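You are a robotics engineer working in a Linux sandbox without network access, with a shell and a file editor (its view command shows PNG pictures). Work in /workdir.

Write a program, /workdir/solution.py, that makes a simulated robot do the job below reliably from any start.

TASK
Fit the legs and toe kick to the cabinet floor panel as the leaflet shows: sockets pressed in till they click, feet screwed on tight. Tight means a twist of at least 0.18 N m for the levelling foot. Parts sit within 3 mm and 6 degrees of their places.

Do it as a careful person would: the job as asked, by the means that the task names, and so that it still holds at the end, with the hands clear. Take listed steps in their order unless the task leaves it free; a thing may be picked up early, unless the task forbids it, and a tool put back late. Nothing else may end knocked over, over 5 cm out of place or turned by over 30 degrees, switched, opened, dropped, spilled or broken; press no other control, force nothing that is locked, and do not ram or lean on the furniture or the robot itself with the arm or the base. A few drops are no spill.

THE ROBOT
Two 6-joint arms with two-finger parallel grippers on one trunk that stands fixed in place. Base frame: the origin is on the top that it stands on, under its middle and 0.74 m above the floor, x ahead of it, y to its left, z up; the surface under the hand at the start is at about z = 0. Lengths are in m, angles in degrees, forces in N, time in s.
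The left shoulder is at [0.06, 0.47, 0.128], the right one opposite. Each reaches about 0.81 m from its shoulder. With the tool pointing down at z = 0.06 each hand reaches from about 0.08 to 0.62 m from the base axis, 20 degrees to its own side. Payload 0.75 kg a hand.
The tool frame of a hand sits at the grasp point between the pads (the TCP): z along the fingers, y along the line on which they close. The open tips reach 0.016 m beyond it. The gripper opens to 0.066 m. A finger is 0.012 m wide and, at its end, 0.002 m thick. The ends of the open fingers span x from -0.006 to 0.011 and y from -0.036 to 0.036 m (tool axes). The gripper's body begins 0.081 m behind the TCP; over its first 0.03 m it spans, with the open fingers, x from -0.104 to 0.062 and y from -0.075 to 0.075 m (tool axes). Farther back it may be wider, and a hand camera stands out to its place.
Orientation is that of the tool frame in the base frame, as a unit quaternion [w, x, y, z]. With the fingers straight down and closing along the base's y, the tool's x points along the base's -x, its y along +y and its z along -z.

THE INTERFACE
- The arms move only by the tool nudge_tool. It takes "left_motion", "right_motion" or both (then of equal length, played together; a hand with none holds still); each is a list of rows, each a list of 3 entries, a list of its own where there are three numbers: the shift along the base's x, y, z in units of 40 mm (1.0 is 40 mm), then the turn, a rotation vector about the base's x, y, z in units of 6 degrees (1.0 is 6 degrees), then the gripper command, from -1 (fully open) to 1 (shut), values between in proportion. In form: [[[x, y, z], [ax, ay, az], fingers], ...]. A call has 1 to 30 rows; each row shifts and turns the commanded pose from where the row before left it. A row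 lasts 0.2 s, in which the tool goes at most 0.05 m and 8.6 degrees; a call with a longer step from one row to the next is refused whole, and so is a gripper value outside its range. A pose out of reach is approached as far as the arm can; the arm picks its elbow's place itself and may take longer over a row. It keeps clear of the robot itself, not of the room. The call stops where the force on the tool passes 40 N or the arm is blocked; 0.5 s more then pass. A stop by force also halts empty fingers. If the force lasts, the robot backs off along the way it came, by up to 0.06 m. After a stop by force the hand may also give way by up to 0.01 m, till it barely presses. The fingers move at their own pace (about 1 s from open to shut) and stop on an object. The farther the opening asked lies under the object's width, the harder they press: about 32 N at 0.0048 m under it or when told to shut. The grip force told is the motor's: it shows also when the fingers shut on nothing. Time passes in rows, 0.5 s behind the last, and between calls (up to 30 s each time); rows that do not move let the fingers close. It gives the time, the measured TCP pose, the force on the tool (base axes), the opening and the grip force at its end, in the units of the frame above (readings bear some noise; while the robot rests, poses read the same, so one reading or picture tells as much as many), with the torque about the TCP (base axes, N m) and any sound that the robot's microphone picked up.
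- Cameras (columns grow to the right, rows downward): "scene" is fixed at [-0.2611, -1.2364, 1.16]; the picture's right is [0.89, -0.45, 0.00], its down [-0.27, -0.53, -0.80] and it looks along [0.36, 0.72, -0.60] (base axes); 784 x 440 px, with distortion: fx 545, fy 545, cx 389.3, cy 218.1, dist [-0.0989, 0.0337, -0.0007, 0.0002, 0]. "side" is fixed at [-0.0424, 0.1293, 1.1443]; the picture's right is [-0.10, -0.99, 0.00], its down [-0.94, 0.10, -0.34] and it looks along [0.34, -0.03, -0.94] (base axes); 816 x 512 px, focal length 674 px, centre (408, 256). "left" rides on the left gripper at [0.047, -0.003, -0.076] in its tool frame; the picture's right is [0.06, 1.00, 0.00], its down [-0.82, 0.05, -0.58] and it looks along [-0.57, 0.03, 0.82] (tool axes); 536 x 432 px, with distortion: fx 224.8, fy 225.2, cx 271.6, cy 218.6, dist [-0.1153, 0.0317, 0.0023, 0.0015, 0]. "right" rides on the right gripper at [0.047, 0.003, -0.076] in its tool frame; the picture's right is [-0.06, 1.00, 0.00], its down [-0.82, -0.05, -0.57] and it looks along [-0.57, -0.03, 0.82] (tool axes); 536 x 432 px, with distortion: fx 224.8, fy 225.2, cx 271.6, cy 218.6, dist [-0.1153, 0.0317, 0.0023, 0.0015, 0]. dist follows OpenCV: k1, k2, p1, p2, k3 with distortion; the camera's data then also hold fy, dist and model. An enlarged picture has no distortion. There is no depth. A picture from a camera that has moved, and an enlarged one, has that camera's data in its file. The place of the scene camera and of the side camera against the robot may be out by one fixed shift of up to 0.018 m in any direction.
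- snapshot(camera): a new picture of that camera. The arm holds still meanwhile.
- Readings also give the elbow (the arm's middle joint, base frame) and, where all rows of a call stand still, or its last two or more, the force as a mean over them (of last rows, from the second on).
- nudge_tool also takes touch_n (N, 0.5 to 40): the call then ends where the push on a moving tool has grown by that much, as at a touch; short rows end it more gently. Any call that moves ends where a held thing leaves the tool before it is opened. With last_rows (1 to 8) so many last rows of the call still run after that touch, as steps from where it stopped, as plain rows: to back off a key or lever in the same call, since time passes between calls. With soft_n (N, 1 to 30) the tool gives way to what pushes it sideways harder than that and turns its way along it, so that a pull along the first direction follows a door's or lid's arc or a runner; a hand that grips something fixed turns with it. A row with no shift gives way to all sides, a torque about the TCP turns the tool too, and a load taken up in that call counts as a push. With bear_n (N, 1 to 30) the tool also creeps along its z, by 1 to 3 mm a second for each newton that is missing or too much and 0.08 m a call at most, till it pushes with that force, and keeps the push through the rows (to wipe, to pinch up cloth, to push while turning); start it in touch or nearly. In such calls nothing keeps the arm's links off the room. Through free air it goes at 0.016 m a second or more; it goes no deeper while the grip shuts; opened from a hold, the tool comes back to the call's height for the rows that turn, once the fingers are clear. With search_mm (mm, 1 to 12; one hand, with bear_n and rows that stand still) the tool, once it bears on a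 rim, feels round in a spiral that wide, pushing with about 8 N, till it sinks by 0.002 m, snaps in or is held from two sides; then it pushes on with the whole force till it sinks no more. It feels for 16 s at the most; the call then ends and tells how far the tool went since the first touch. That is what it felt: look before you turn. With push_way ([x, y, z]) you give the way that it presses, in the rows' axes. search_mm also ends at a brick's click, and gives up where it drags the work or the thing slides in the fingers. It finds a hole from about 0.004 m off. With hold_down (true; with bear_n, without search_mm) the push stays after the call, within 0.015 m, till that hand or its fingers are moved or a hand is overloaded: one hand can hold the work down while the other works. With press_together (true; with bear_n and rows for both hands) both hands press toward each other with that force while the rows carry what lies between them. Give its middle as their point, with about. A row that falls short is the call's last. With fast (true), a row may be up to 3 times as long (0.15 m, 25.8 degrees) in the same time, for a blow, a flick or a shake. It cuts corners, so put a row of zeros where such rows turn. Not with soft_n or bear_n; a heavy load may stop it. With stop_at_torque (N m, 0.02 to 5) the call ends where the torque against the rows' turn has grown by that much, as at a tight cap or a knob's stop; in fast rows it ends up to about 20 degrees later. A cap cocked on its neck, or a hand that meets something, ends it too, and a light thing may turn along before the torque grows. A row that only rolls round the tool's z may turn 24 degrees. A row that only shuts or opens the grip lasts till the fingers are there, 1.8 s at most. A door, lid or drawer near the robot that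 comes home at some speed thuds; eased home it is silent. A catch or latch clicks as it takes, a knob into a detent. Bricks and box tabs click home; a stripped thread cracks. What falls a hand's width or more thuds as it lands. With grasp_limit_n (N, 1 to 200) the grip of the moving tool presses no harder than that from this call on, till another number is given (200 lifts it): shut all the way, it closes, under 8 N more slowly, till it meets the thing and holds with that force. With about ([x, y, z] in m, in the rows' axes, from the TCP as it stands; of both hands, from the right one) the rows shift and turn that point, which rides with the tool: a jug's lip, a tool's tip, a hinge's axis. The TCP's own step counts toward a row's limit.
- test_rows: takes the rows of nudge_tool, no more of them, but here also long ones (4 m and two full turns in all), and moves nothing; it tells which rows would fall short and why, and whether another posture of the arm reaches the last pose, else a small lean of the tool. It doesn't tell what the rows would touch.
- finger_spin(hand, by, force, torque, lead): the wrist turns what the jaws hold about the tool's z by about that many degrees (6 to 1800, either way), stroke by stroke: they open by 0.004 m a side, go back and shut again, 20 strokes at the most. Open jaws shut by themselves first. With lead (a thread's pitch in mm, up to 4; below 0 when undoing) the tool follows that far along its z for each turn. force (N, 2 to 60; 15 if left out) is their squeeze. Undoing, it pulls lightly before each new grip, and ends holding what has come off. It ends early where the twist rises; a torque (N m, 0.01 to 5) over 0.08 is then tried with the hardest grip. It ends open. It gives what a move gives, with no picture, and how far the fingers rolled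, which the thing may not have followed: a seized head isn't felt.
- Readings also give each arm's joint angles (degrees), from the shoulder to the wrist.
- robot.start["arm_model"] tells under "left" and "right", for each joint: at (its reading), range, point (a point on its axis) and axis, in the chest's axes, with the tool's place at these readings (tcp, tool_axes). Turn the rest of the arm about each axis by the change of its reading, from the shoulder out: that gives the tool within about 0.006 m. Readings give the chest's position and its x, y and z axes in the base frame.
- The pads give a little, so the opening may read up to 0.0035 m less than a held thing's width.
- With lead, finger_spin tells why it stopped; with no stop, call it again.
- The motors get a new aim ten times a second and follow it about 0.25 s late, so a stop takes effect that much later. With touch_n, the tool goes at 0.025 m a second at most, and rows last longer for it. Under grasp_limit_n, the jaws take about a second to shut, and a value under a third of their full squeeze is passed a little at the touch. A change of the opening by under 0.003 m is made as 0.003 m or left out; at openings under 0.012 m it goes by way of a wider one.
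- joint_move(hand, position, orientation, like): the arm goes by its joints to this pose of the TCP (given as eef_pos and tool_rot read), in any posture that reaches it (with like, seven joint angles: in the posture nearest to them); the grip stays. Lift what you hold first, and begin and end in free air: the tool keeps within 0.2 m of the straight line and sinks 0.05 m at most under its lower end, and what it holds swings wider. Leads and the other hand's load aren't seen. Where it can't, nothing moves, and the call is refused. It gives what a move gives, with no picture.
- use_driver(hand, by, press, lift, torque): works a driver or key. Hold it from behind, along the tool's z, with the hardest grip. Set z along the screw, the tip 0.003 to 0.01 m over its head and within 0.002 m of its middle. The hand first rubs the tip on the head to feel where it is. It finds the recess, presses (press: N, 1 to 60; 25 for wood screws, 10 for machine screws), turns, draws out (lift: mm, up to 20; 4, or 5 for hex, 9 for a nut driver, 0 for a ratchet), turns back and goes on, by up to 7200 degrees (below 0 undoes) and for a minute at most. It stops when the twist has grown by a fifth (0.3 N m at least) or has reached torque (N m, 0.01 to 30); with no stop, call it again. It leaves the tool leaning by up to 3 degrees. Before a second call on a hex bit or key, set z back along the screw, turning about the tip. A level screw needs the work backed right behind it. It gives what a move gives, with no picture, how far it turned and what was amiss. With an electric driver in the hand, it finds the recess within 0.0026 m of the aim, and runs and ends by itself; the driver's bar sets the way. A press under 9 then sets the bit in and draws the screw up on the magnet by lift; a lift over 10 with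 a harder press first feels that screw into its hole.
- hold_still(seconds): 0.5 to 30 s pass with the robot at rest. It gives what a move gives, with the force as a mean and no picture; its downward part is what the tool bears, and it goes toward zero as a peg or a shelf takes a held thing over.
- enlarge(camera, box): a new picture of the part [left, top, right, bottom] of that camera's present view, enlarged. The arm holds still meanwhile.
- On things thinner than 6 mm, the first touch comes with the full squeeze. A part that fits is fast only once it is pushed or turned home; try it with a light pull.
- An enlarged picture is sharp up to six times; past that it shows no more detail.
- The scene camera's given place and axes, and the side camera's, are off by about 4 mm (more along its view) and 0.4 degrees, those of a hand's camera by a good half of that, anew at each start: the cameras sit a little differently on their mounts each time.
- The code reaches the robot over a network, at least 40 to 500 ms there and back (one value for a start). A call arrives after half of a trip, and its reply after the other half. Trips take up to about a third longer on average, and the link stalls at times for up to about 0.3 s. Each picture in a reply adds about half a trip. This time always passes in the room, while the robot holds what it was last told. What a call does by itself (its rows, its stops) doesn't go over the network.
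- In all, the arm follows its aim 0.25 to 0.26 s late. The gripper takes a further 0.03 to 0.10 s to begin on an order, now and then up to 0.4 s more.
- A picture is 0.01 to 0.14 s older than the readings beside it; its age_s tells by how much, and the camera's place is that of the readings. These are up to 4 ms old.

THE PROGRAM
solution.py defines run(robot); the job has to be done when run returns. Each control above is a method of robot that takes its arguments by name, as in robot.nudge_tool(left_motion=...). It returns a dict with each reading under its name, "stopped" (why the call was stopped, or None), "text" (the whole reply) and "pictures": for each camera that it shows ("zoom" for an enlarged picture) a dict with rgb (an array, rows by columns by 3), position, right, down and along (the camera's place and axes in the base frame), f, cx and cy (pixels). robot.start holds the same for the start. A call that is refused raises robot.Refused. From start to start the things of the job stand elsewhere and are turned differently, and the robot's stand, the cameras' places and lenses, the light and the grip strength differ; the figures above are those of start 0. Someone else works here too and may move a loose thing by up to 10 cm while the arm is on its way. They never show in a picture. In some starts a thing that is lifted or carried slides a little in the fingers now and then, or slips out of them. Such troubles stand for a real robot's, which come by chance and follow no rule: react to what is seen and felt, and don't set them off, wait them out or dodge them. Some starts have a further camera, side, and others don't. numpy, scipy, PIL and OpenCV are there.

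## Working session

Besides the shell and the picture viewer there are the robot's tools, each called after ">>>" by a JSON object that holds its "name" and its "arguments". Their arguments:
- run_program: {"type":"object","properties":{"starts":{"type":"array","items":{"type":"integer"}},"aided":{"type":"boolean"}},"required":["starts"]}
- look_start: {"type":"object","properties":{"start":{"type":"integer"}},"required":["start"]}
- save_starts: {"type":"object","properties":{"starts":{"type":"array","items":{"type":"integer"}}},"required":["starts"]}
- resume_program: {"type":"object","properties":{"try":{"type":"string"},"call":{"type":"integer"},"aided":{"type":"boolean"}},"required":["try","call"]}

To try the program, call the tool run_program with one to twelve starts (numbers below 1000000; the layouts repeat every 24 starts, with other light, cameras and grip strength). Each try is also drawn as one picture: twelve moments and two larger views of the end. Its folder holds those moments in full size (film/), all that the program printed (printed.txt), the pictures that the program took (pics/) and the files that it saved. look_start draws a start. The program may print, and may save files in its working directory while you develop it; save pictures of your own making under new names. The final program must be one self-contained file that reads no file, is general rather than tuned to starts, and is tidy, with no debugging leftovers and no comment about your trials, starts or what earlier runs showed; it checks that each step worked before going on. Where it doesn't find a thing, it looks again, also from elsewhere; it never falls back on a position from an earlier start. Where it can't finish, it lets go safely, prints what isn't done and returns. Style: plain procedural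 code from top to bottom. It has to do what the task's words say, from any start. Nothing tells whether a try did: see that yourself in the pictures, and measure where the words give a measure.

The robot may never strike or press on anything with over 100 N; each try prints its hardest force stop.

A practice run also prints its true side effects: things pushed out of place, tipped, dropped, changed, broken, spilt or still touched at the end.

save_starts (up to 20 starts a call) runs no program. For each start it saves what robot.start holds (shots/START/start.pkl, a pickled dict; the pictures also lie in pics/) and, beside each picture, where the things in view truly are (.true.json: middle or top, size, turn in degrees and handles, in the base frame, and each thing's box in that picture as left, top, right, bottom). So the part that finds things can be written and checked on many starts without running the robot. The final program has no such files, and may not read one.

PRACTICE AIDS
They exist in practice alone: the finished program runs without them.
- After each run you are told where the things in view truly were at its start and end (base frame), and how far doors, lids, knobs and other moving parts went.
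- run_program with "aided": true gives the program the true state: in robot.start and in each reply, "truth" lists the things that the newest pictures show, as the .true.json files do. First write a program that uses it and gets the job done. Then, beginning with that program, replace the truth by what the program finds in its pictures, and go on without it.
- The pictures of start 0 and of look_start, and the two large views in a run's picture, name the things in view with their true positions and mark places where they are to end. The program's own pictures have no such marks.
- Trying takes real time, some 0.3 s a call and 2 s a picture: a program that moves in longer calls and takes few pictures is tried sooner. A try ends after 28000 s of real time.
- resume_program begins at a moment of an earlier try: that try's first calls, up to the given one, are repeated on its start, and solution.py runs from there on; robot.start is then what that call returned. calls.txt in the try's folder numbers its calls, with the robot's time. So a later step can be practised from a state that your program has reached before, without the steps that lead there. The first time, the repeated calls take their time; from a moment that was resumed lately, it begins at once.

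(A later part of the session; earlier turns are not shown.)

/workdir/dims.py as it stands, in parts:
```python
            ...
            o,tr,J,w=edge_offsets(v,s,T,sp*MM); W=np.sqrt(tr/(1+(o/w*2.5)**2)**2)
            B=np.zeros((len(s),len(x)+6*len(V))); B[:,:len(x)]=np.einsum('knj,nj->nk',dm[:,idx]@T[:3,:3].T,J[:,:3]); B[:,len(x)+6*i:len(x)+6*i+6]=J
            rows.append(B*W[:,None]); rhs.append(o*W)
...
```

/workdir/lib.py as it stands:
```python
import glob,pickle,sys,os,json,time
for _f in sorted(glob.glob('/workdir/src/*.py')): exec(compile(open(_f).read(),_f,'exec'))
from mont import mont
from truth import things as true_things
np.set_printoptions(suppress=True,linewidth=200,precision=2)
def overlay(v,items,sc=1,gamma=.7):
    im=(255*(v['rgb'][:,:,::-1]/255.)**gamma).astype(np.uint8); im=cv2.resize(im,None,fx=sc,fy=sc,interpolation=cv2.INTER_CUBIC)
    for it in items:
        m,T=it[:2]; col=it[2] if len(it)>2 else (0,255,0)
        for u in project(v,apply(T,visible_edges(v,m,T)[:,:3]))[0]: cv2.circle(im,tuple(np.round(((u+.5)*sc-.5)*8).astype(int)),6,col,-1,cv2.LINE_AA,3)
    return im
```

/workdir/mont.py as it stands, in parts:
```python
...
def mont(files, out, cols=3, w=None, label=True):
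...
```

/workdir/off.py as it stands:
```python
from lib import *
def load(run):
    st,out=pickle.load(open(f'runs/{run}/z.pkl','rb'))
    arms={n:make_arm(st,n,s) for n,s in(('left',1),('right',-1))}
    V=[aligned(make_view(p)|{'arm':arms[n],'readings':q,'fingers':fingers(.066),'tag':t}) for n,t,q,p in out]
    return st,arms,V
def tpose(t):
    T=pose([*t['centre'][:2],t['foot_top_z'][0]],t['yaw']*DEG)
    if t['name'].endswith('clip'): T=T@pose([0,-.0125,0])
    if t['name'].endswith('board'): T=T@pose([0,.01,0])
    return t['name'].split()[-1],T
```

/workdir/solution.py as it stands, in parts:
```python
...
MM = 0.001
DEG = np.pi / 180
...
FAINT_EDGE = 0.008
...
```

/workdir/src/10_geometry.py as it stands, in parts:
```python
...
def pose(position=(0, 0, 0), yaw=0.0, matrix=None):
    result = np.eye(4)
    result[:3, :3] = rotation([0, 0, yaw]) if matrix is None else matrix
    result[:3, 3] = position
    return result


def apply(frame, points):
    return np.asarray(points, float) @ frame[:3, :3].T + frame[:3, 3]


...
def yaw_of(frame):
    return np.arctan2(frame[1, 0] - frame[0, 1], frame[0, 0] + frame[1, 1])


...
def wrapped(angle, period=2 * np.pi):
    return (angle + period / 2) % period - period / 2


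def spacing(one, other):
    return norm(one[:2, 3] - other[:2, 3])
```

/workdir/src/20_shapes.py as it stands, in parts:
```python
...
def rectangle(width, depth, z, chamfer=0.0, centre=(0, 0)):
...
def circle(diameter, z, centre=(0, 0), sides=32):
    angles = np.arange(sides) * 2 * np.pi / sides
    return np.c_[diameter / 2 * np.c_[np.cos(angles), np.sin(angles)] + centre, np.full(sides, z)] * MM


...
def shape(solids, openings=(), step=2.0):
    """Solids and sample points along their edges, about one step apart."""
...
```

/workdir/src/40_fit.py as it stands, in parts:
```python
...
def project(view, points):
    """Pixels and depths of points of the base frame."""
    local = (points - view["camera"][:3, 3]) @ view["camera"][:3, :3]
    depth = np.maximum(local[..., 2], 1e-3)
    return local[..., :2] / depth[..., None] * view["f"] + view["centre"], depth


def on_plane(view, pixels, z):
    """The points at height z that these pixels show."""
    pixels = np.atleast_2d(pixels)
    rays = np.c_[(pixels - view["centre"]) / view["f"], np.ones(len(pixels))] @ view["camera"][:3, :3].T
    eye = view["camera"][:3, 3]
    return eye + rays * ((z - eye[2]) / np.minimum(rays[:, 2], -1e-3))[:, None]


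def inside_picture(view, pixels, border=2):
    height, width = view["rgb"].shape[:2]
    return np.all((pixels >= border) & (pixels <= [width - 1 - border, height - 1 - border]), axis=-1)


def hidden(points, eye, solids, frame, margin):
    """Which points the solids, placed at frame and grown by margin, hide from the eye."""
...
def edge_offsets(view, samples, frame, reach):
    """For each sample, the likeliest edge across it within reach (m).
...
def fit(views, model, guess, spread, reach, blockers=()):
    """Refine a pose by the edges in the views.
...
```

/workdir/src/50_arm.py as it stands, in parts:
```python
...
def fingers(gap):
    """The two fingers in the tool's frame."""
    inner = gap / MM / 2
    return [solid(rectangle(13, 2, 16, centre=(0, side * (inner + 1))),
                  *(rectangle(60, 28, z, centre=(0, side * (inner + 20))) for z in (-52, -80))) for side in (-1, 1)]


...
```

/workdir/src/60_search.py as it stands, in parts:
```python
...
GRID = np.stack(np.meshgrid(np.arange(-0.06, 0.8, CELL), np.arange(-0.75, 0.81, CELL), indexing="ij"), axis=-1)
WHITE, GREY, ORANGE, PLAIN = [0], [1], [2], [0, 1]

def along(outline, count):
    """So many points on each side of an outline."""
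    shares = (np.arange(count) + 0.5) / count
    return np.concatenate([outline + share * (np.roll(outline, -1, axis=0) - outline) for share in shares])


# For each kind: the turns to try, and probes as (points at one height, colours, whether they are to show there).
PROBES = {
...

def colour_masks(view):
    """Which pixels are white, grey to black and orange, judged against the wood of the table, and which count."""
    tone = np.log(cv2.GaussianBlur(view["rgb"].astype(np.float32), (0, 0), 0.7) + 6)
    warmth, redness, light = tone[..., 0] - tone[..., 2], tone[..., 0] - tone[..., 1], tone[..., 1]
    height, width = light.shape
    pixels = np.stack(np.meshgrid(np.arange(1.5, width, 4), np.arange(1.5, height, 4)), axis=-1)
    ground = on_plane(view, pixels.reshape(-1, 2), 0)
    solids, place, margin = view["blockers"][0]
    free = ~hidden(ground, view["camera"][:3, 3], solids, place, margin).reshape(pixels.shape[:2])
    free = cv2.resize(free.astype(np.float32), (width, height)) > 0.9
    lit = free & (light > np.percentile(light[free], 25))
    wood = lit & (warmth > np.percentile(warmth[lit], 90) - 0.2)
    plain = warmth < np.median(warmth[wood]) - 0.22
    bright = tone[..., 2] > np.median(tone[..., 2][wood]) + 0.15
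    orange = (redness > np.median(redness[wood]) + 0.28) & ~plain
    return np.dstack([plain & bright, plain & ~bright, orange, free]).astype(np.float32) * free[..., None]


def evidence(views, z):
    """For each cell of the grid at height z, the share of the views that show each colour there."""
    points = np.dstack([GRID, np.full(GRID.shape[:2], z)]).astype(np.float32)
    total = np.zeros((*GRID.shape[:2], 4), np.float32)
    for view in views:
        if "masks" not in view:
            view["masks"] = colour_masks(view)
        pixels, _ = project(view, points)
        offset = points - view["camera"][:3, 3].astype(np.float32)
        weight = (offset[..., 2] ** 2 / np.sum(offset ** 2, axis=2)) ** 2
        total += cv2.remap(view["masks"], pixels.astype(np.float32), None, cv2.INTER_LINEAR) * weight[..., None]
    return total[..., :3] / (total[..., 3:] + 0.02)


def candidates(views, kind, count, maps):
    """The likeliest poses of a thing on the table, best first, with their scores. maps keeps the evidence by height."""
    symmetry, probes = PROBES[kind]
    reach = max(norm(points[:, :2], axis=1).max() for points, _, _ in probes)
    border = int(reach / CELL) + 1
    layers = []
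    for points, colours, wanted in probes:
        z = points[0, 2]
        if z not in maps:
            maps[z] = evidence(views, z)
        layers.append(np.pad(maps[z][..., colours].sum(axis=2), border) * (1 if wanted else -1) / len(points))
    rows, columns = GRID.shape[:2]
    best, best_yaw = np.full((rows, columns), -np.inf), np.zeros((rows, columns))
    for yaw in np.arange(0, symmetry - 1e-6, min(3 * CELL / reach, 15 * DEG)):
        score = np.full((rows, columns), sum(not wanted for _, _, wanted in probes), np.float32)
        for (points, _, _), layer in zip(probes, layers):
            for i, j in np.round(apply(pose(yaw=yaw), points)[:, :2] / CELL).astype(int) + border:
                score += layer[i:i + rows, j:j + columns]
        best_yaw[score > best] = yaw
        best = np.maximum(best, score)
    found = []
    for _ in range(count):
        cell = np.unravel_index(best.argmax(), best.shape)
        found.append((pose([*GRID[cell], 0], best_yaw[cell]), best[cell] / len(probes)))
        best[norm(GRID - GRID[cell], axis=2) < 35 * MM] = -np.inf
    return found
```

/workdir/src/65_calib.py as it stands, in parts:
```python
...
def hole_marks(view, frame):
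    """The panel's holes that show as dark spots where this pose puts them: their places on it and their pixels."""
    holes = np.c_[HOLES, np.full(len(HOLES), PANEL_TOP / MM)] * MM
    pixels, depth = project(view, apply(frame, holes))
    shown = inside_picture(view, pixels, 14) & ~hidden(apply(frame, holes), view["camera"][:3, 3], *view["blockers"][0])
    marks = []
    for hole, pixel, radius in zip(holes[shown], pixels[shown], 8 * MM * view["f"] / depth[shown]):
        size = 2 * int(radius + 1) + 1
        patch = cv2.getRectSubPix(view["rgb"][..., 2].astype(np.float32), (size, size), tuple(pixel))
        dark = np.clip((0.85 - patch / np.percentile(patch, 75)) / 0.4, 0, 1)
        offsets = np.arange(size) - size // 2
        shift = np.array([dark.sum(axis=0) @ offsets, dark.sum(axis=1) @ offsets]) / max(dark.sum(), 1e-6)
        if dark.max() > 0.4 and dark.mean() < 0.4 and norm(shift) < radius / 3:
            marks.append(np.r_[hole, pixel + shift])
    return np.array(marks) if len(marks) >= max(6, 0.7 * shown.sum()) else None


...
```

View /workdir/v/a.png

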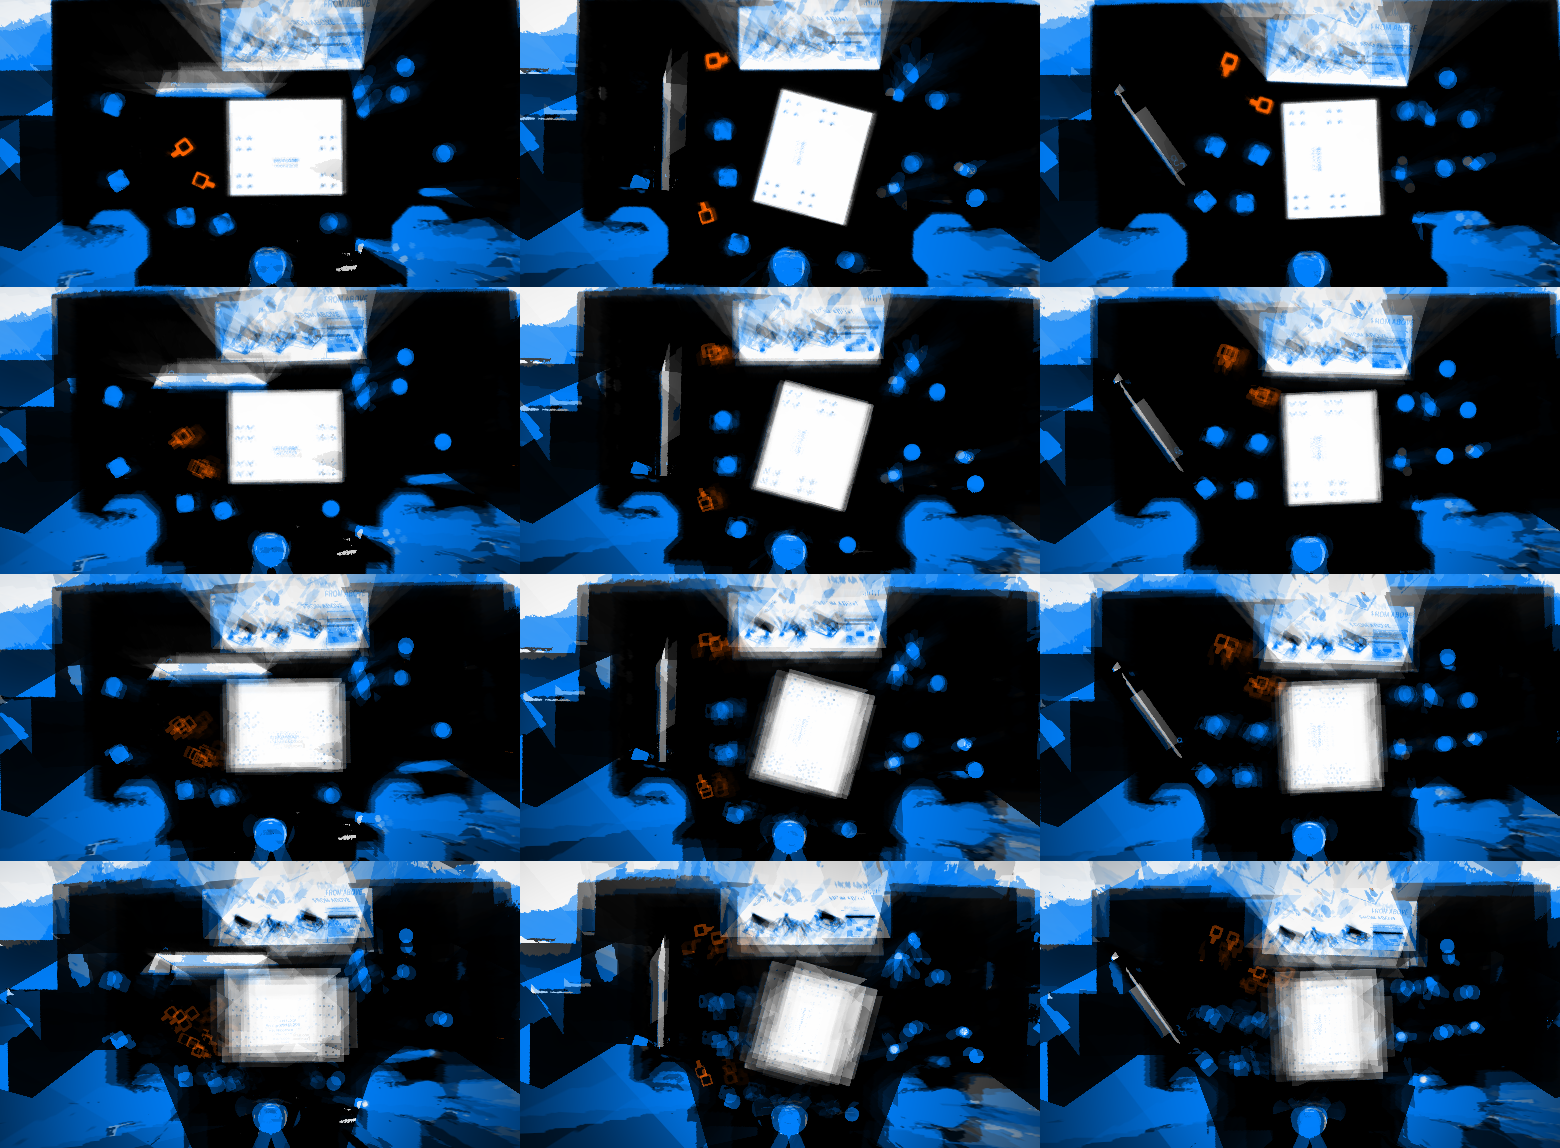

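```bash
cd /workdir && python3 - <<'E'
from off import *
L=[]
def leaflet(w,h,lean,z0=0):
    a=rectangle(0,w,z0)[:2]; top=a+[h*np.sin(lean*DEG)*MM,0,h*np.cos(lean*DEG)*MM]
    return np.r_[a,top[::-1]]
for s in (21,2):
    st,arms,V,panel=pickle.load(open(f'runs/010_start{s}/cal.pkl','rb'))
    x=np.array([.59,.02,0,420,297,25.,0]) if s==21 else np.array([.555,-.07,-.04,420,297,25.,0])
    for v in V: v.setdefault('x',0)
    W=[v for v in V if (lambda u,d:(inside_picture(v,u)&(d>.05)).sum()>=3)(*project(v,apply(pose([x[0],x[1],0],x[2]),leaflet(*x[3:]))))]
    def pts(x):
        c=apply(pose([x[0],x[1],0],x[2]),leaflet(*x[3:])); return c
    for reach in (.02,.015,.01,.006,.004,.002,.001,.001):
        c=pts(x); P=along(c,30); D=np.tile(np.roll(c,-1,0)-c,(30,1)); D/=norm(D,axis=1)[:,None]
        dP=np.array([(along(pts(x+np.eye(7)[k]*1e-4),30)-P)/1e-4 for k in range(7)]); A=[];b=[]
        for v in W:
            ok=inside_picture(v,project(v,P)[0])&~hidden(P,v['camera'][:3,3],*v['blockers'][0])
            if ok.sum()<5: continue
            o,tr,J,w=edge_offsets(v,np.c_[P,D][ok],np.eye(4),reach); wt=np.sqrt(tr)/(1+(o/w*2)**2)
            A.append(np.einsum('knj,nj->nk',dP[:,ok],J[:,:3])*wt[:,None]); b.append(o*wt)
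        x=x+np.linalg.lstsq(np.vstack(A),np.concatenate(b),rcond=None)[0]
    print(x*[1000,1000,57.3,1,1,1,1])
    for v in W[::max(1,len(W)//3)][:3]:
        im=overlay(v,[]); 
        for u in project(v,along(pts(x),30))[0]: cv2.circle(im,tuple(np.round(u).astype(int)),1,(0,255,0),-1)
        L.append(im)
mont(L,'v/a.png',3)
E
```

```text
[593.27  27.08   0.16 424.69 296.09  27.27   6.07]
[551.16 -76.38  -2.34 411.37 300.74  29.45   5.27]
```

View /workdir/v/a.png

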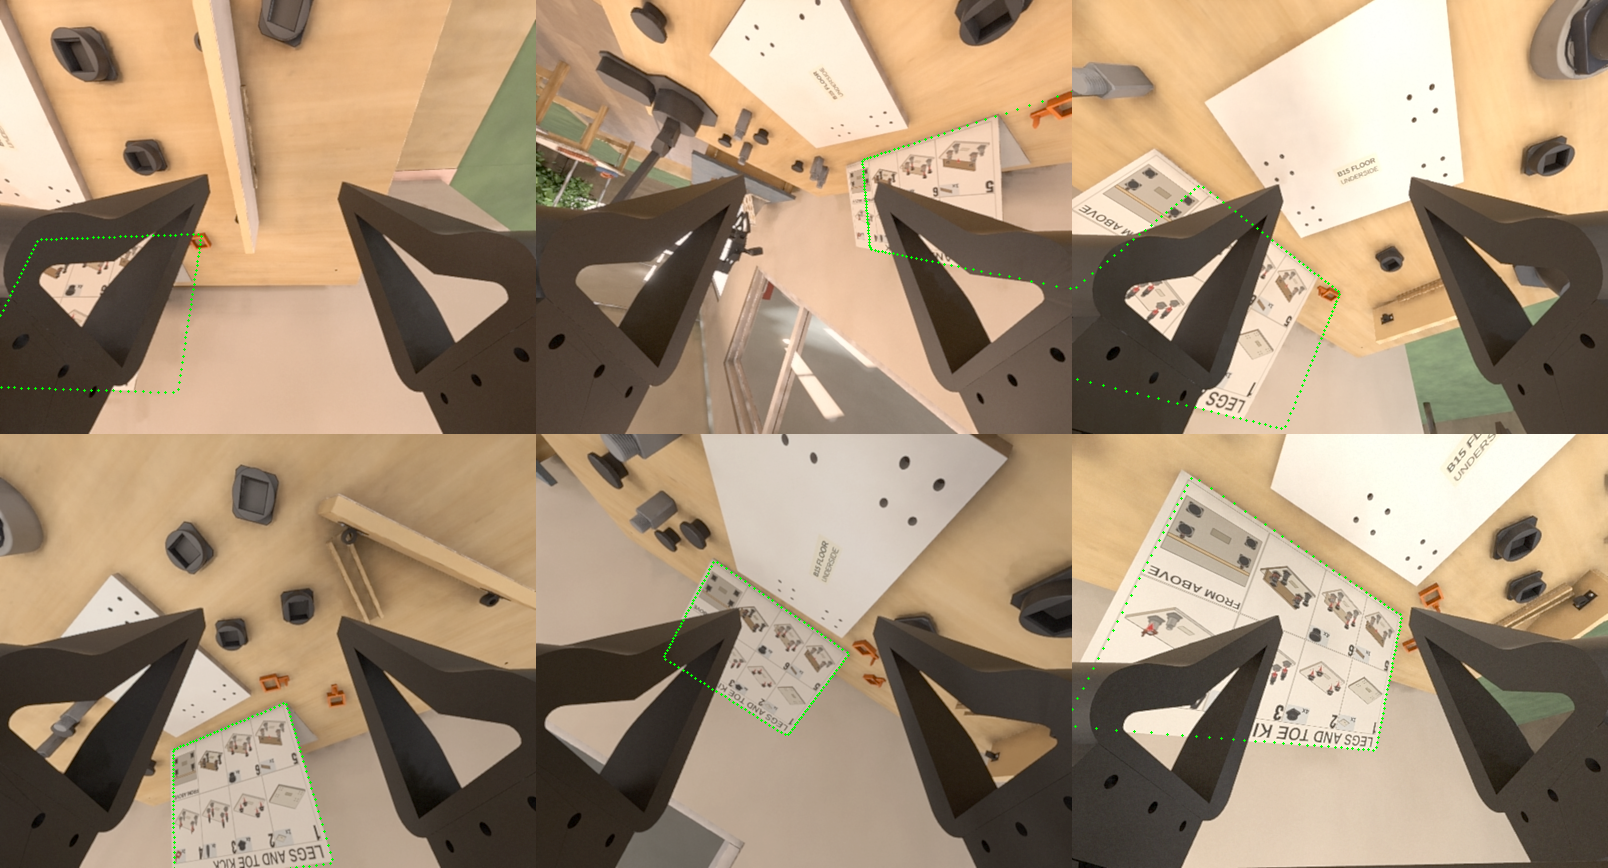

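```bash
cd /workdir && python3 - <<'E'
s=open('/workdir/src/60_search.py').read()
a=s.index('# For each kind'); b=s.index('def colour_masks')
s=s[:a]+'''def row_of(start, end, count):
    return np.linspace(start, end, count) * MM


# For each kind: the turns to try, and probes as (points at one height, colours, whether they are to show there).
ROUND_PROBES = [(circle(36, 32, sides=8), DARK, True), (circle(84, 32, sides=12), DARK, False)]
PROBES = {
    "panel": (np.pi, [(along(rectangle(310, 250, 18), 5), WHITE, True),
                      (along(rectangle(370, 310, 18), 5), WHITE, False)]),
    "leaflet": (2 * np.pi, [(along(rectangle(80, 400, 10, centre=(54, 0)), 7), PLAIN, True),
                            (along(rectangle(114, 440, 10, centre=(51, 0)), 7), PLAIN, False)]),
    "socket": (DEG, ROUND_PROBES),
    "foot": (DEG, ROUND_PROBES),
    "leg": (DEG, [(circle(14, z, sides=4), PLAIN, True) for z in (10, 50, 80)]
            + [(circle(56, z, sides=8), PLAIN, False) for z in (32, 80)]),
    "clip": (2 * np.pi, [(along(rectangle(35, 35, 10), 2), ORANGE, True), (row_of((0, 26, 10), (0, 40, 10), 3), ORANGE, True),
                         (rectangle(12, 12, 10), ORANGE, False)]),
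    "board": (2 * np.pi, [(row_of((-125, -17, 50), (125, -17, 50), 2), DARK, True),
                          (row_of((-70, -17, 50), (70, -17, 50), 3), DARK, False),
                          (row_of((-160, 8, 50), (160, 8, 50), 9), PLAIN, True),
                          (along(rectangle(400, 120, 80), 4), PLAIN, False)]),
}


'''+s[b:]
s=s.replace("WHITE, GREY, ORANGE, PLAIN = [0], [1], [2], [0, 1]","WHITE, PLAIN, DARK, ORANGE = range(4)")
s=s.replace('''    return np.dstack([plain & bright, plain & ~bright, orange, free]).astype(np.float32) * free[..., None]''','''    dark = (light < np.median(light[wood]) - 0.6) & (warmth < np.median(warmth[wood]))
    return np.dstack([plain & bright, plain, dark, orange, free]).astype(np.float32) * free[..., None]''')
s=s.replace("total = np.zeros((*GRID.shape[:2], 4), np.float32)","total = np.zeros((*GRID.shape[:2], 5), np.float32)").replace("total[..., :3] / (total[..., 3:] + 0.02)","total[..., :4] / (total[..., 4:] + 0.02)")
s=s.replace("maps[z][..., colours].sum(axis=2)","maps[z][..., colour]").replace("for points, colours, wanted in probes","for points, colour, wanted in probes")
open('/workdir/src/60_search.py','w').write(s)
E
cat > t2.py <<'E'
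from off import *
for run in sys.argv[1:]:
    st,arms,V,panel=pickle.load(open(f'runs/{run}/cal.pkl','rb')); maps={}
    TT=[tpose(t) for t in st['truth']]; tp=[T for k,T in TT if k=='panel'][0]
    print(run)
    for kind,n in(('leaflet',2),('socket',14),('leg',10),('clip',4),('board',5)):
        t=time.time(); C=candidates(V,kind,n,maps); o=[]
        for T,sc in C:
            k,U=min(TT,key=lambda x:spacing(x[1],T)); d=spacing(U,T)/MM
            o.append(f"{sc:.2f}:"+(f"{k[:2]}{d:.0f}"+(f"/{wrapped(yaw_of(U)-yaw_of(T))/DEG:.0f}" if k in('clip','board') else '') if d<40 else f"({T[0,3]:.2f},{T[1,3]:.2f},{yaw_of(T)/DEG:.0f})"))
        print('  ',kind,round(time.time()-t,1),' '.join(o))
E
python3 t2.py 010_start{9,2,4,12,14,21}
```

```text
010_start9
   leaflet 1.0 0.76:(0.69,-0.07,-179) 0.76:(0.58,-0.07,0)
   socket 0.3 0.99:fo20 0.99:fo22 0.98:so7 0.98:fo18 0.97:so3 0.96:so9 0.96:so16 0.95:fo17 0.76:(-0.04,-0.39,0) 0.75:(0.22,-0.43,0) 0.73:(-0.04,0.38,0) 0.73:(0.01,0.01,0) 0.72:(-0.01,-0.01,0) 0.70:le30
   leg 0.5 0.88:le19 0.87:fo5 0.86:le16 0.86:le20 0.85:le20 0.84:so20 0.82:fo14 0.81:(0.78,0.79,0) 0.81:fo16 0.80:so5
   clip 0.0 0.97:cl12/-3 0.94:cl11/1 0.80:cl29/-115 0.80:cl39/-119
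   board 0.2 0.83:so18 0.81:(0.46,-0.46,-156) 0.80:(0.08,-0.10,-53) 0.80:(0.23,-0.44,141) 0.79:(0.20,-0.55,10)
010_start2
   leaflet 0.9 0.80:(0.54,-0.08,-1) 0.79:(0.65,-0.08,177)
   socket 0.3 0.99:fo10 0.99:fo6 0.98:fo9 0.97:so2 0.97:fo9 0.96:so9 0.94:so0 0.94:so7 0.77:le3 0.75:(-0.03,-0.01,0) 0.74:(-0.04,-0.39,0) 0.73:(0.00,0.01,0) 0.73:(-0.04,0.39,0) 0.72:(0.02,0.79,0)
   leg 0.5 0.96:le2 0.93:le3 0.91:fo4 0.89:le4 0.87:le9 0.86:fo5 0.83:so5 0.82:(0.78,0.79,0) 0.80:(0.35,0.79,0) 0.79:(0.46,0.66,0)
   clip 0.0 0.95:cl4/-6 0.90:cl7/-7 0.80:(0.51,0.16,103) 0.78:(0.59,0.27,-180)
   board 0.2 0.88:bo5/-0 0.82:(0.10,0.09,-139) 0.81:(0.41,-0.41,-3) 0.79:(0.19,-0.44,23) 0.79:(0.09,0.12,43)
010_start4
   leaflet 0.9 0.80:(0.57,-0.09,-1) 0.79:(0.68,-0.09,177)
   socket 0.3 0.99:fo6 0.99:fo7 0.98:fo5 0.97:fo4 0.96:so12 0.95:so5 0.93:so5 0.92:so5 0.77:(-0.04,0.38,0) 0.75:(-0.04,-0.39,0) 0.75:(-0.03,0.00,0) 0.73:le5 0.73:(0.01,0.00,0) 0.71:(0.03,-0.72,0)
   leg 0.5 0.94:le4 0.91:le2 0.90:fo2 0.89:le6 0.84:le6 0.83:fo2 0.82:(0.78,0.79,0) 0.81:fo1 0.80:(0.47,0.65,0) 0.79:so1
   clip 0.0 0.96:cl2/-6 0.93:cl4/-1 0.80:cl38/-122 0.80:cl35/109
   board 0.2 0.82:(0.03,0.11,-108) 0.80:bo9/0 0.78:(0.20,-0.35,174) 0.78:(0.20,0.21,-13) 0.78:(0.36,-0.43,-154)
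010_start12
   leaflet 0.9 0.83:(0.55,-0.07,-1) 0.81:(0.65,-0.07,179)
   socket 0.3 0.99:fo1 0.99:fo7 0.98:fo11 0.98:so11 0.97:so17 0.95:so10 0.94:so4 0.92:fo10 0.85:(0.45,-0.66,0) 0.78:(-0.04,-0.00,0) 0.78:le14 0.77:(0.59,-0.73,0) 0.75:le10 0.75:le8
   leg 0.5 0.93:le4 0.92:le8 0.91:le2 0.89:le6 0.89:fo4 0.85:so21 0.82:(0.78,-0.73,0) 0.82:(0.78,0.79,0) 0.81:(0.37,0.79,0) 0.80:fo5
   clip 0.0 0.97:cl5/-7 0.94:cl10/-2 0.81:cl34/-117 0.80:(0.09,0.14,-89)
   board 0.2 0.85:(0.05,-0.11,118) 0.83:(0.02,0.12,-106) 0.79:(0.22,0.47,-134) 0.78:(0.18,0.53,18) 0.78:(0.33,0.68,-101)
010_start14
   leaflet 0.8 0.82:(0.56,0.05,-1) 0.82:(0.66,0.04,177)
   socket 0.3 1.00:fo9 0.99:fo7 0.98:fo4 0.98:fo8 0.97:so4 0.96:so1 0.94:so4 0.93:so12 0.82:(0.44,-0.67,0) 0.75:(0.00,0.00,0) 0.74:(0.43,-0.70,0) 0.74:le4 0.74:le2 0.73:(-0.04,0.01,0)
   leg 0.5 0.93:le6 0.91:le6 0.89:le6 0.89:le11 0.88:fo5 0.85:so5 0.82:(0.78,-0.74,0) 0.82:(0.78,0.79,0) 0.82:so8 0.81:(0.36,0.80,0)
   clip 0.0 0.94:cl3/1 0.82:cl3/6 0.77:cl39/-115 0.76:(0.50,0.20,52)
   board 0.2 0.85:(0.07,-0.09,128) 0.81:(0.28,0.42,-91) 0.80:(0.19,0.41,55) 0.80:le21 0.79:(0.21,0.48,53)
010_start21
   leaflet 0.9 0.82:(0.59,-0.06,2) 0.82:(0.69,-0.06,-179)
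   socket 0.3 0.99:fo5 0.99:fo5 0.98:fo11 0.98:fo5 0.95:so8 0.94:so15 0.93:so7 0.90:so28 0.76:(-0.04,0.39,0) 0.75:(0.01,-0.01,0) 0.75:(-0.03,0.00,0) 0.73:(-0.04,-0.39,0) 0.70:(0.15,0.39,0) 0.70:(0.11,0.35,0)
   leg 0.5 0.97:le3 0.95:le9 0.94:fo2 0.89:le12 0.88:so33 0.85:le11 0.83:fo4 0.82:(0.78,0.79,0) 0.80:(0.79,-0.74,0) 0.79:(0.50,0.65,0)
   clip 0.0 0.94:cl14/-2 0.90:cl12/3 0.78:(0.18,0.28,168) 0.76:(0.64,0.20,77)
   board 0.2 0.81:(0.34,-0.51,-159) 0.79:(0.08,-0.28,118) 0.78:(0.11,-0.65,43) 0.78:(0.22,-0.45,83) 0.78:(0.26,-0.47,-116)
```

```bash
cd /workdir && python3 - <<'E'
from off import *
L=[]
for s in (9,21,2,4,12,14):
    st,arms,V,panel=pickle.load(open(f'runs/010_start{s}/cal.pkl','rb'))
    B=[tpose(t)[1] for t in st['truth'] if 'board' in t['name']][0]
    for v in V:
        m=colour_masks(v); g=np.hypot(norm(v['slopes'][0],axis=2),norm(v['slopes'][1],axis=2)); g=g**2/(g**2+.015**2); m[...,0]=g*m[...,4]; v['masks']=m
    m=evidence(V,B[2,3]+.092); a=(m[...,[0]]*[255,255,255]).astype(np.uint8)[::-1,::-1][20:-20,:300]
    m=evidence(V,B[2,3]+.048); b=(m[...,[2]]*[255,255,255]).astype(np.uint8)[::-1,::-1][20:-20,:300]
    L+=[a,b]
mont(L,'v/a.png',4,400)
E
```

```text
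(no output)
```

View /workdir/v/a.png

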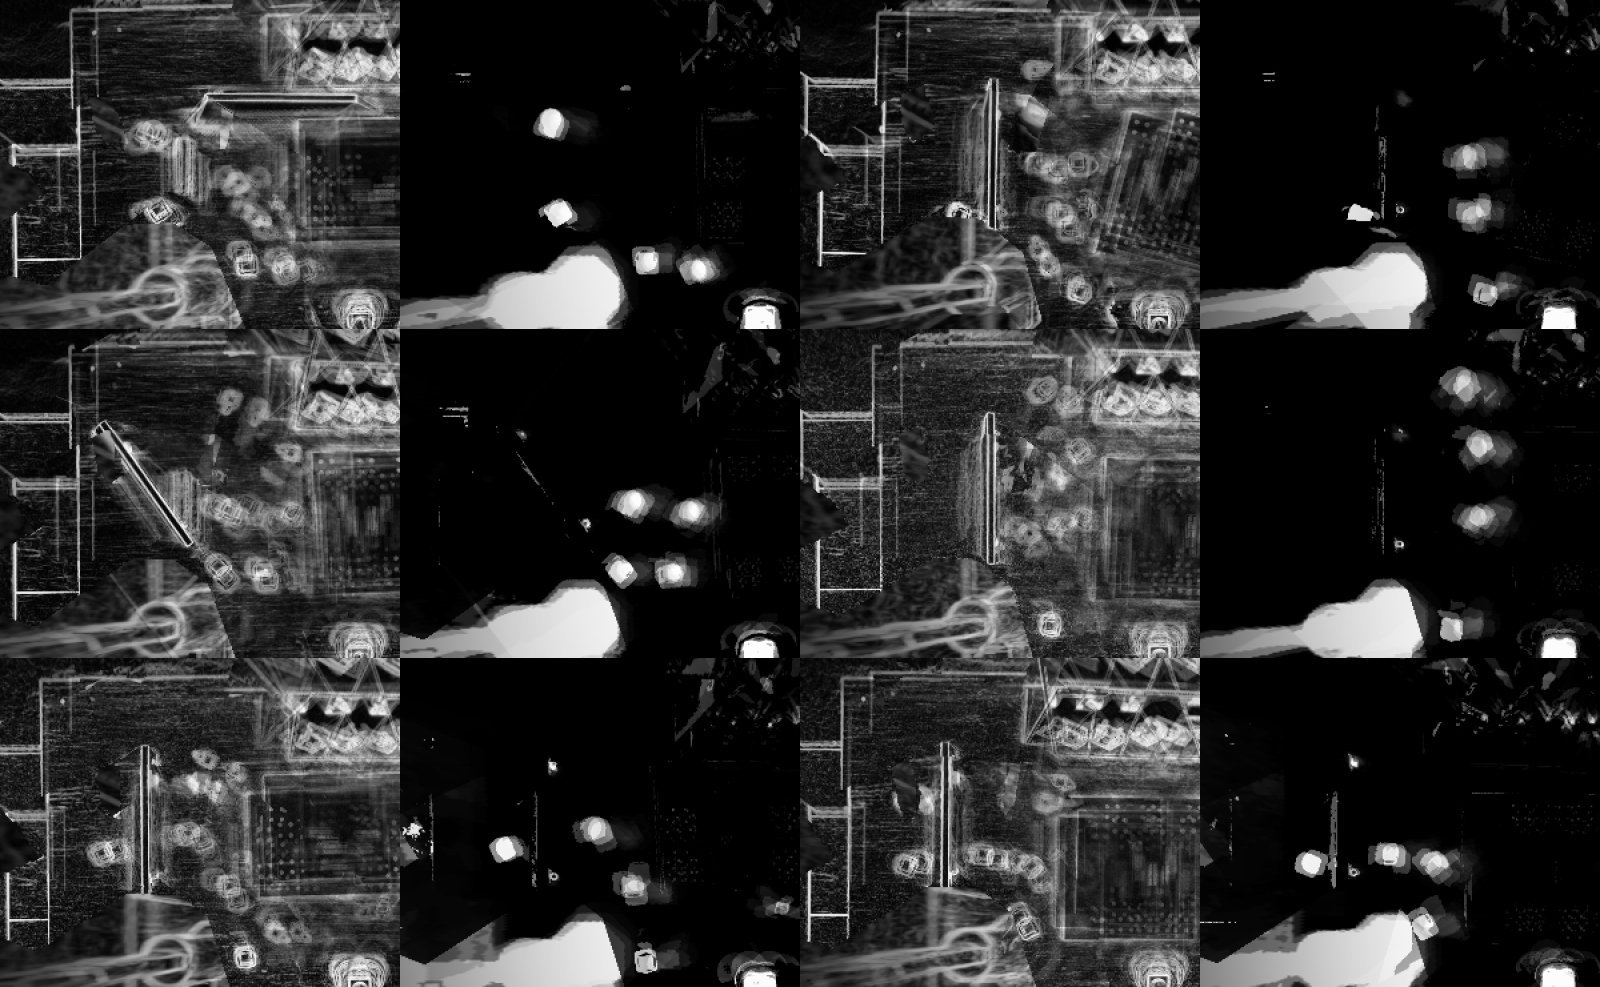

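```bash
cd /workdir && cat > src/60_search.py <<'E'


# ---------------------------------------------------------------- searching the table

CELL = 3 * MM
GRID = np.stack(np.meshgrid(np.arange(-0.06, 0.76, CELL), np.arange(-0.75, 0.81, CELL), indexing="ij"), axis=-1)
WHITE, PLAIN, DARK, ORANGE, EDGE = range(5)


def along(outline, count):
    """So many points on each side of an outline."""
    shares = (np.arange(count) + 0.5) / count
    return np.concatenate([outline + share * (np.roll(outline, -1, axis=0) - outline) for share in shares])


def lined_up(start, end, count):
    return np.linspace(start, end, count) * MM


# For each kind: the range of turns to try, and probes as (points at one height, look, whether it is to show there).
ROUND_PROBES = [(circle(36, 32, sides=8), DARK, True), (circle(84, 32, sides=12), DARK, False)]
PROBES = {
    "panel": (180 * DEG, [(along(rectangle(310, 250, 18), 5), WHITE, True),
                          (along(rectangle(370, 310, 18), 5), WHITE, False)]),
    "leaflet": (15 * DEG, [(along(rectangle(80, 405, 10, centre=(52, 0)), 7), PLAIN, True),
                           (along(rectangle(104, 435, 10, centre=(50, 0)), 7), PLAIN, False)]),
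    "socket": (0, ROUND_PROBES),
    "foot": (0, ROUND_PROBES),
    "leg": (0, [(circle(14, z, sides=4), PLAIN, True) for z in (10, 50, 80)]
            + [(circle(56, z, sides=8), PLAIN, False) for z in (32, 80)]),
    "clip": (360 * DEG, [(along(rectangle(35, 35, 10), 2), ORANGE, True), (rectangle(12, 12, 10), ORANGE, False),
                         (lined_up((0, 26, 10), (0, 40, 10), 3), ORANGE, True)]),
    "board": (180 * DEG, [(lined_up((-165, y, 92), (165, y, 92), 16), EDGE, y != 0) for y in (-8, 0, 8)]
              + [(lined_up((-178, 8, 92), (178, 8, 92), 2), EDGE, False)]),
}


def looks_of(view):
    """Masks of the pixels that are white, colourless, dark, orange or on an edge, and of those beside the fingers.

    Colours are judged against the wood of the table.
    """
    tone = np.log(cv2.GaussianBlur(view["rgb"].astype(np.float32), (0, 0), 0.7) + 6)
    warmth, redness, light = tone[..., 0] - tone[..., 2], tone[..., 0] - tone[..., 1], tone[..., 1]
    height, width = light.shape
    pixels = np.stack(np.meshgrid(np.arange(1.5, width, 4), np.arange(1.5, height, 4)), axis=-1)
    free = ~hidden(on_plane(view, pixels.reshape(-1, 2), 0), view["camera"][:3, 3], *view["blockers"][0])
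    free = cv2.resize(free.reshape(pixels.shape[:2]).astype(np.float32), (width, height)) > 0.9
    lit = free & (light >= np.percentile(light[free], 25))
    wood = lit & (warmth > np.percentile(warmth[lit], 90) - 0.2)
    plain = warmth < np.median(warmth[wood]) - 0.22
    white = plain & (tone[..., 2] > np.median(tone[..., 2][wood]) + 0.15)
    dark = (light < np.median(light[wood]) - 0.6) & (warmth < np.median(warmth[wood]))
    orange = (redness > np.median(redness[wood]) + 0.28) & ~plain
    slope = sum(np.sum(slope ** 2, axis=2) for slope in view["slopes"])
    edge = slope / (slope + (2 * FAINT_EDGE) ** 2)
    return (np.dstack([white, plain, dark, orange, edge, free]) * free[..., None]).astype(np.float32)


def evidence(views, z):
    """For each cell of the grid at height z, the share of the views that show each look there. Steep views count most."""
    points = np.dstack([GRID, np.full(GRID.shape[:2], z)])
    total = np.zeros((*GRID.shape[:2], 6), np.float32)
    for view in views:
        if "looks" not in view:
            view["looks"] = looks_of(view)
        rays = points - view["camera"][:3, 3]
        weight = (rays[..., 2] ** 2 / np.sum(rays ** 2, axis=2)) ** 2
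        pixels = project(view, points)[0].astype(np.float32)
        total += cv2.remap(view["looks"], pixels, None, cv2.INTER_LINEAR) * weight[..., None]
    return total[..., :5] / (total[..., 5:] + 0.02)


def candidates(views, kind, count, maps, base=0.0, allowed=True):
    """The likeliest poses of a thing that stands at height base, with their scores. maps keeps the evidence."""
    turns, probes = PROBES[kind]
    reach = max(norm(points[:, :2], axis=1).max() for points, _, _ in probes)
    border, layers = int(reach / CELL) + 1, []
    for points, look_, wanted in probes:
        z = round(base + points[0, 2], 3)
        if z not in maps:
            maps[z] = evidence(views, z)
        layer = np.pad(maps[z][..., look_], border)
        layers.append((layer if wanted else 1 - layer) / len(points) / len(probes))
    rows, columns = GRID.shape[:2]
    best, best_yaw = np.zeros((2, rows, columns))
    for yaw in np.linspace(-turns / 2, turns / 2, int(turns * reach / CELL) + 1):
        score = np.zeros((rows, columns), np.float32)
        for (points, _, _), layer in zip(probes, layers):
            for i, j in np.round(apply(pose(yaw=yaw), points)[:, :2] / CELL).astype(int) + border:
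                score += layer[i:i + rows, j:j + columns]
        best_yaw[score > best] = yaw
        best = np.maximum(best, score * allowed)
    found = []
    for _ in range(count):
        cell = np.unravel_index(best.argmax(), best.shape)
        found.append((pose([*GRID[cell], base], best_yaw[cell]), best[cell]))
        best[norm(GRID - GRID[cell], axis=2) < 35 * MM] = 0
    return found
E
cat > src/62_find.py <<'E'


STANDING = [6 * MM, 6 * MM, 2 * MM, 0.3 * DEG, 0.3 * DEG, 12 * DEG]
OTHER_TURNS = {"socket": (0, 30, 60), "leg": (0, 30, 60), "board": (0, 180), "panel": (0, 180)}


def best_views(views, kind, frame, count=3):
    """The views that show most of a thing, from near and from above."""
    def merit(view):
        corners = apply(frame, np.concatenate([body["corners"] for body in SHAPES[kind]["solids"]]))
        eye = view["camera"][:3, 3]
        shown = inside_picture(view, project(view, corners)[0]) & ~hidden(corners, eye, *view["blockers"][0])
        ray = eye - frame[:3, 3]
        return shown.mean() ** 3 * ray[2] / norm(ray) ** 2

    merits = np.array([merit(view) for view in views])
    return [views[i] for i in np.argsort(-merits)[:count] if merits[i] > 0.4 * merits.max()]


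def examine(views, kind, guess):
    """Fit a standing thing near the guess. Gives its pose and the share of its edges that were found."""
    views = best_views(views, kind, guess)
    fits = [fit(views, SHAPES[kind], guess @ pose(yaw=turn * DEG), STANDING, 7 * MM)
            for turn in OTHER_TURNS.get(kind, (0,))]
    return max(fits, key=lambda result: result[1])[:2]
E
cat > t2.py <<'E'
from off import *
for run in sys.argv[1:]:
    st,arms,V,panel=pickle.load(open(f'runs/{run}/cal.pkl','rb')); maps={}
    TT=[tpose(t) for t in st['truth']]
    allowed=(norm(np.abs(GRID)-[.06,.47],axis=2)>.115)&(norm(GRID,axis=2)>.07)&(GRID[...,0]>0)&(np.abs(GRID[...,1])<.7)&(GRID[...,0]<.7)
    print(run)
    for kind,n,base in(('leaflet',1,0),('socket',10,0),('foot',10,0),('leg',8,0),('clip',3,0),('board',2,0),('board',2,.01)):
        t=time.time(); C=candidates(V,kind,n,maps,base,allowed); o=[]
        for T,sc in C:
            sh=0
            if kind!='leaflet': T,sh=examine(V,kind,T)
            k,U=min(TT,key=lambda x:spacing(x[1],T)); d=spacing(U,T)/MM
            o.append(f"{sc*100:.0f}/{sh*100:.0f}:"+(f"{k[:2]}{d:.0f}"+(f"/{wrapped(yaw_of(U)-yaw_of(T),np.pi/2 if k in('socket','leg') else 2*np.pi)/DEG:.0f}" if k==kind!='foot' else '') if d<40 else f"({T[0,3]:.2f},{T[1,3]:.2f})"))
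        print('  ',kind,round(time.time()-t,1),' '.join(o))
E
python3 t2.py 010_start{9,2,4,12,14,21}
```

```text
010_start9
   leaflet 1.0 77/0:(0.67,-0.07)
   socket 0.9 99/28:fo18 99/34:fo17 98/94:so6/-1 98/34:fo16 97/31:so0/16 96/72:so12/-1 96/79:so13/0 95/34:fo15 75/18:(0.22,-0.43) 70/13:le33
   foot 0.2 99/75:fo15 99/57:fo18 98/87:so6 98/57:fo15 97/35:so3 96/62:so13 96/56:so14 95/66:fo13 75/17:(0.22,-0.43) 70/10:le30
   leg 0.9 88/53:le21/6 87/19:fo6 86/50:le18/-1 86/50:le20/-2 85/63:le22/-7 84/26:so19 82/15:fo14 81/15:fo18
   clip 0.1 97/64:cl10/-1 94/66:cl11/-1 81/9:cl29/-120
   board 0.7 71/59:bo26/-1 68/61:bo16/-1
   board 0.6 69/29:(0.36,-0.69) 68/29:(0.33,-0.69)
010_start2
   leaflet 0.8 79/0:(0.54,-0.08)
   socket 0.9 99/41:fo6 99/41:fo4 98/43:fo4 97/73:so2/-1 97/33:fo6 96/74:so3/-1 94/76:so1/-2 94/35:so8/-0 77/16:le1 71/17:le10
   foot 0.2 99/86:fo6 99/73:fo6 98/84:fo4 97/57:so1 97/64:fo7 96/60:so3 94/61:so2 94/27:so9 77/22:le1 71/20:le10
   leg 0.8 96/56:le6/0 93/63:le5/1 91/10:fo6 89/64:le4/5 87/67:le5/-0 86/12:fo7 83/18:so6 79/9:(0.45,0.66)
   clip 0.1 97/70:cl5/-0 93/58:cl7/-0 80/14:(0.51,0.16)
   board 0.7 82/73:bo5/-0 74/57:(0.36,0.45)
   board 0.7 71/39:bo25/179 67/14:(0.52,0.64)
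010_start4
   leaflet 0.9 78/0:(0.57,-0.09)
   socket 0.9 99/43:fo0 99/24:fo7 98/44:fo1 97/39:fo1 96/57:so5/0 95/76:so2/0 93/40:so4/-0 92/30:so4/18 73/17:le6 69/15:(0.06,0.35)
   foot 0.2 99/85:fo0 99/91:fo1 98/84:fo1 97/74:fo1 96/38:so11 95/44:so3 93/61:so2 92/33:so9 73/23:le1 69/22:(0.05,0.35)
   leg 0.9 94/61:le2/-0 91/54:le2/-8 90/9:fo5 89/68:le3/5 84/50:le2/7 83/11:fo5 81/11:fo1 80/12:(0.46,0.65)
   clip 0.1 95/66:cl1/0 94/77:cl1/-1 81/13:cl38/-124
   board 0.6 69/29:(0.30,-0.70) 68/31:(0.26,-0.70)
   board 0.6 79/83:bo2/-0 75/59:(0.34,0.38)
010_start12
   leaflet 0.8 81/0:(0.55,-0.07)
   socket 0.9 99/41:fo3 99/40:fo3 98/33:fo7 98/34:so12/-1 97/33:so16/28 95/86:so6/-0 94/83:so7/0 92/40:fo4 85/20:(0.45,-0.67) 78/15:le18
   foot 0.2 99/85:fo3 99/86:fo3 98/76:fo4 98/43:so12 97/36:so19 95/72:so8 94/67:so6 92/83:fo3 85/24:(0.45,-0.67) 78/12:le12
   leg 1.0 93/58:le5/-3 92/69:le4/-2 91/67:le3/1 89/61:le4/2 89/17:fo8 85/36:so19 80/9:fo5 78/23:so29
   clip 0.1 98/74:cl6/0 94/70:cl7/-0 81/15:cl35/-118
   board 0.7 66/25:(0.35,-0.62) 65/36:bo16/178
   board 0.7 75/64:bo20/179 75/71:bo28/179
010_start14
   leaflet 0.9 79/0:(0.56,0.05)
   socket 0.9 100/27:fo7 99/43:fo2 98/43:fo1 98/41:fo2 97/72:so1/-0 96/78:so1/1 94/59:so1/-1 93/31:so10/-8 82/25:(0.45,-0.67) 74/19:le1
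   foot 0.2 100/87:fo2 99/90:fo4 98/83:fo2 98/83:fo3 97/33:so4 96/69:so1 94/47:so1 93/32:so13 82/27:(0.45,-0.67) 74/18:le2
   leg 0.9 93/66:le1/1 91/66:le1/-2 89/73:le2/-0 89/42:le8/-3 88/19:fo4 85/34:so5 82/27:so9 81/10:fo4
   clip 0.1 95/59:cl2/1 84/46:cl3/1 77/12:(0.46,0.20)
   board 0.6 67/29:(0.28,0.70) 67/28:(0.42,-0.64)
   board 0.6 78/77:bo2/0 76/58:bo40/-180
010_start21
   leaflet 0.8 80/0:(0.59,-0.06)
   socket 0.9 99/41:fo3 99/45:fo5 98/40:fo8 98/42:fo5 95/68:so10/1 94/71:so10/1 93/70:so12/1 90/17:so26/-20 70/14:(0.16,0.39) 70/17:(0.11,0.35)
   foot 0.2 99/98:fo3 99/90:fo5 98/84:fo8 98/81:fo5 95/44:so9 94/60:so11 93/47:so10 90/18:so27 70/18:(0.15,0.39) 70/20:(0.11,0.36)
   leg 0.9 97/61:le5/5 95/58:le4/-0 94/21:fo5 89/70:le10/2 88/41:so31 85/57:le9/-4 83/15:fo9 79/7:(0.49,0.64)
   clip 0.1 94/73:cl16/1 90/63:cl11/0 79/11:(0.18,0.28)
   board 0.7 67/19:(0.60,-0.00) 67/81:bo27/1
   board 0.7 84/79:bo15/1 75/61:bo24/-179
```

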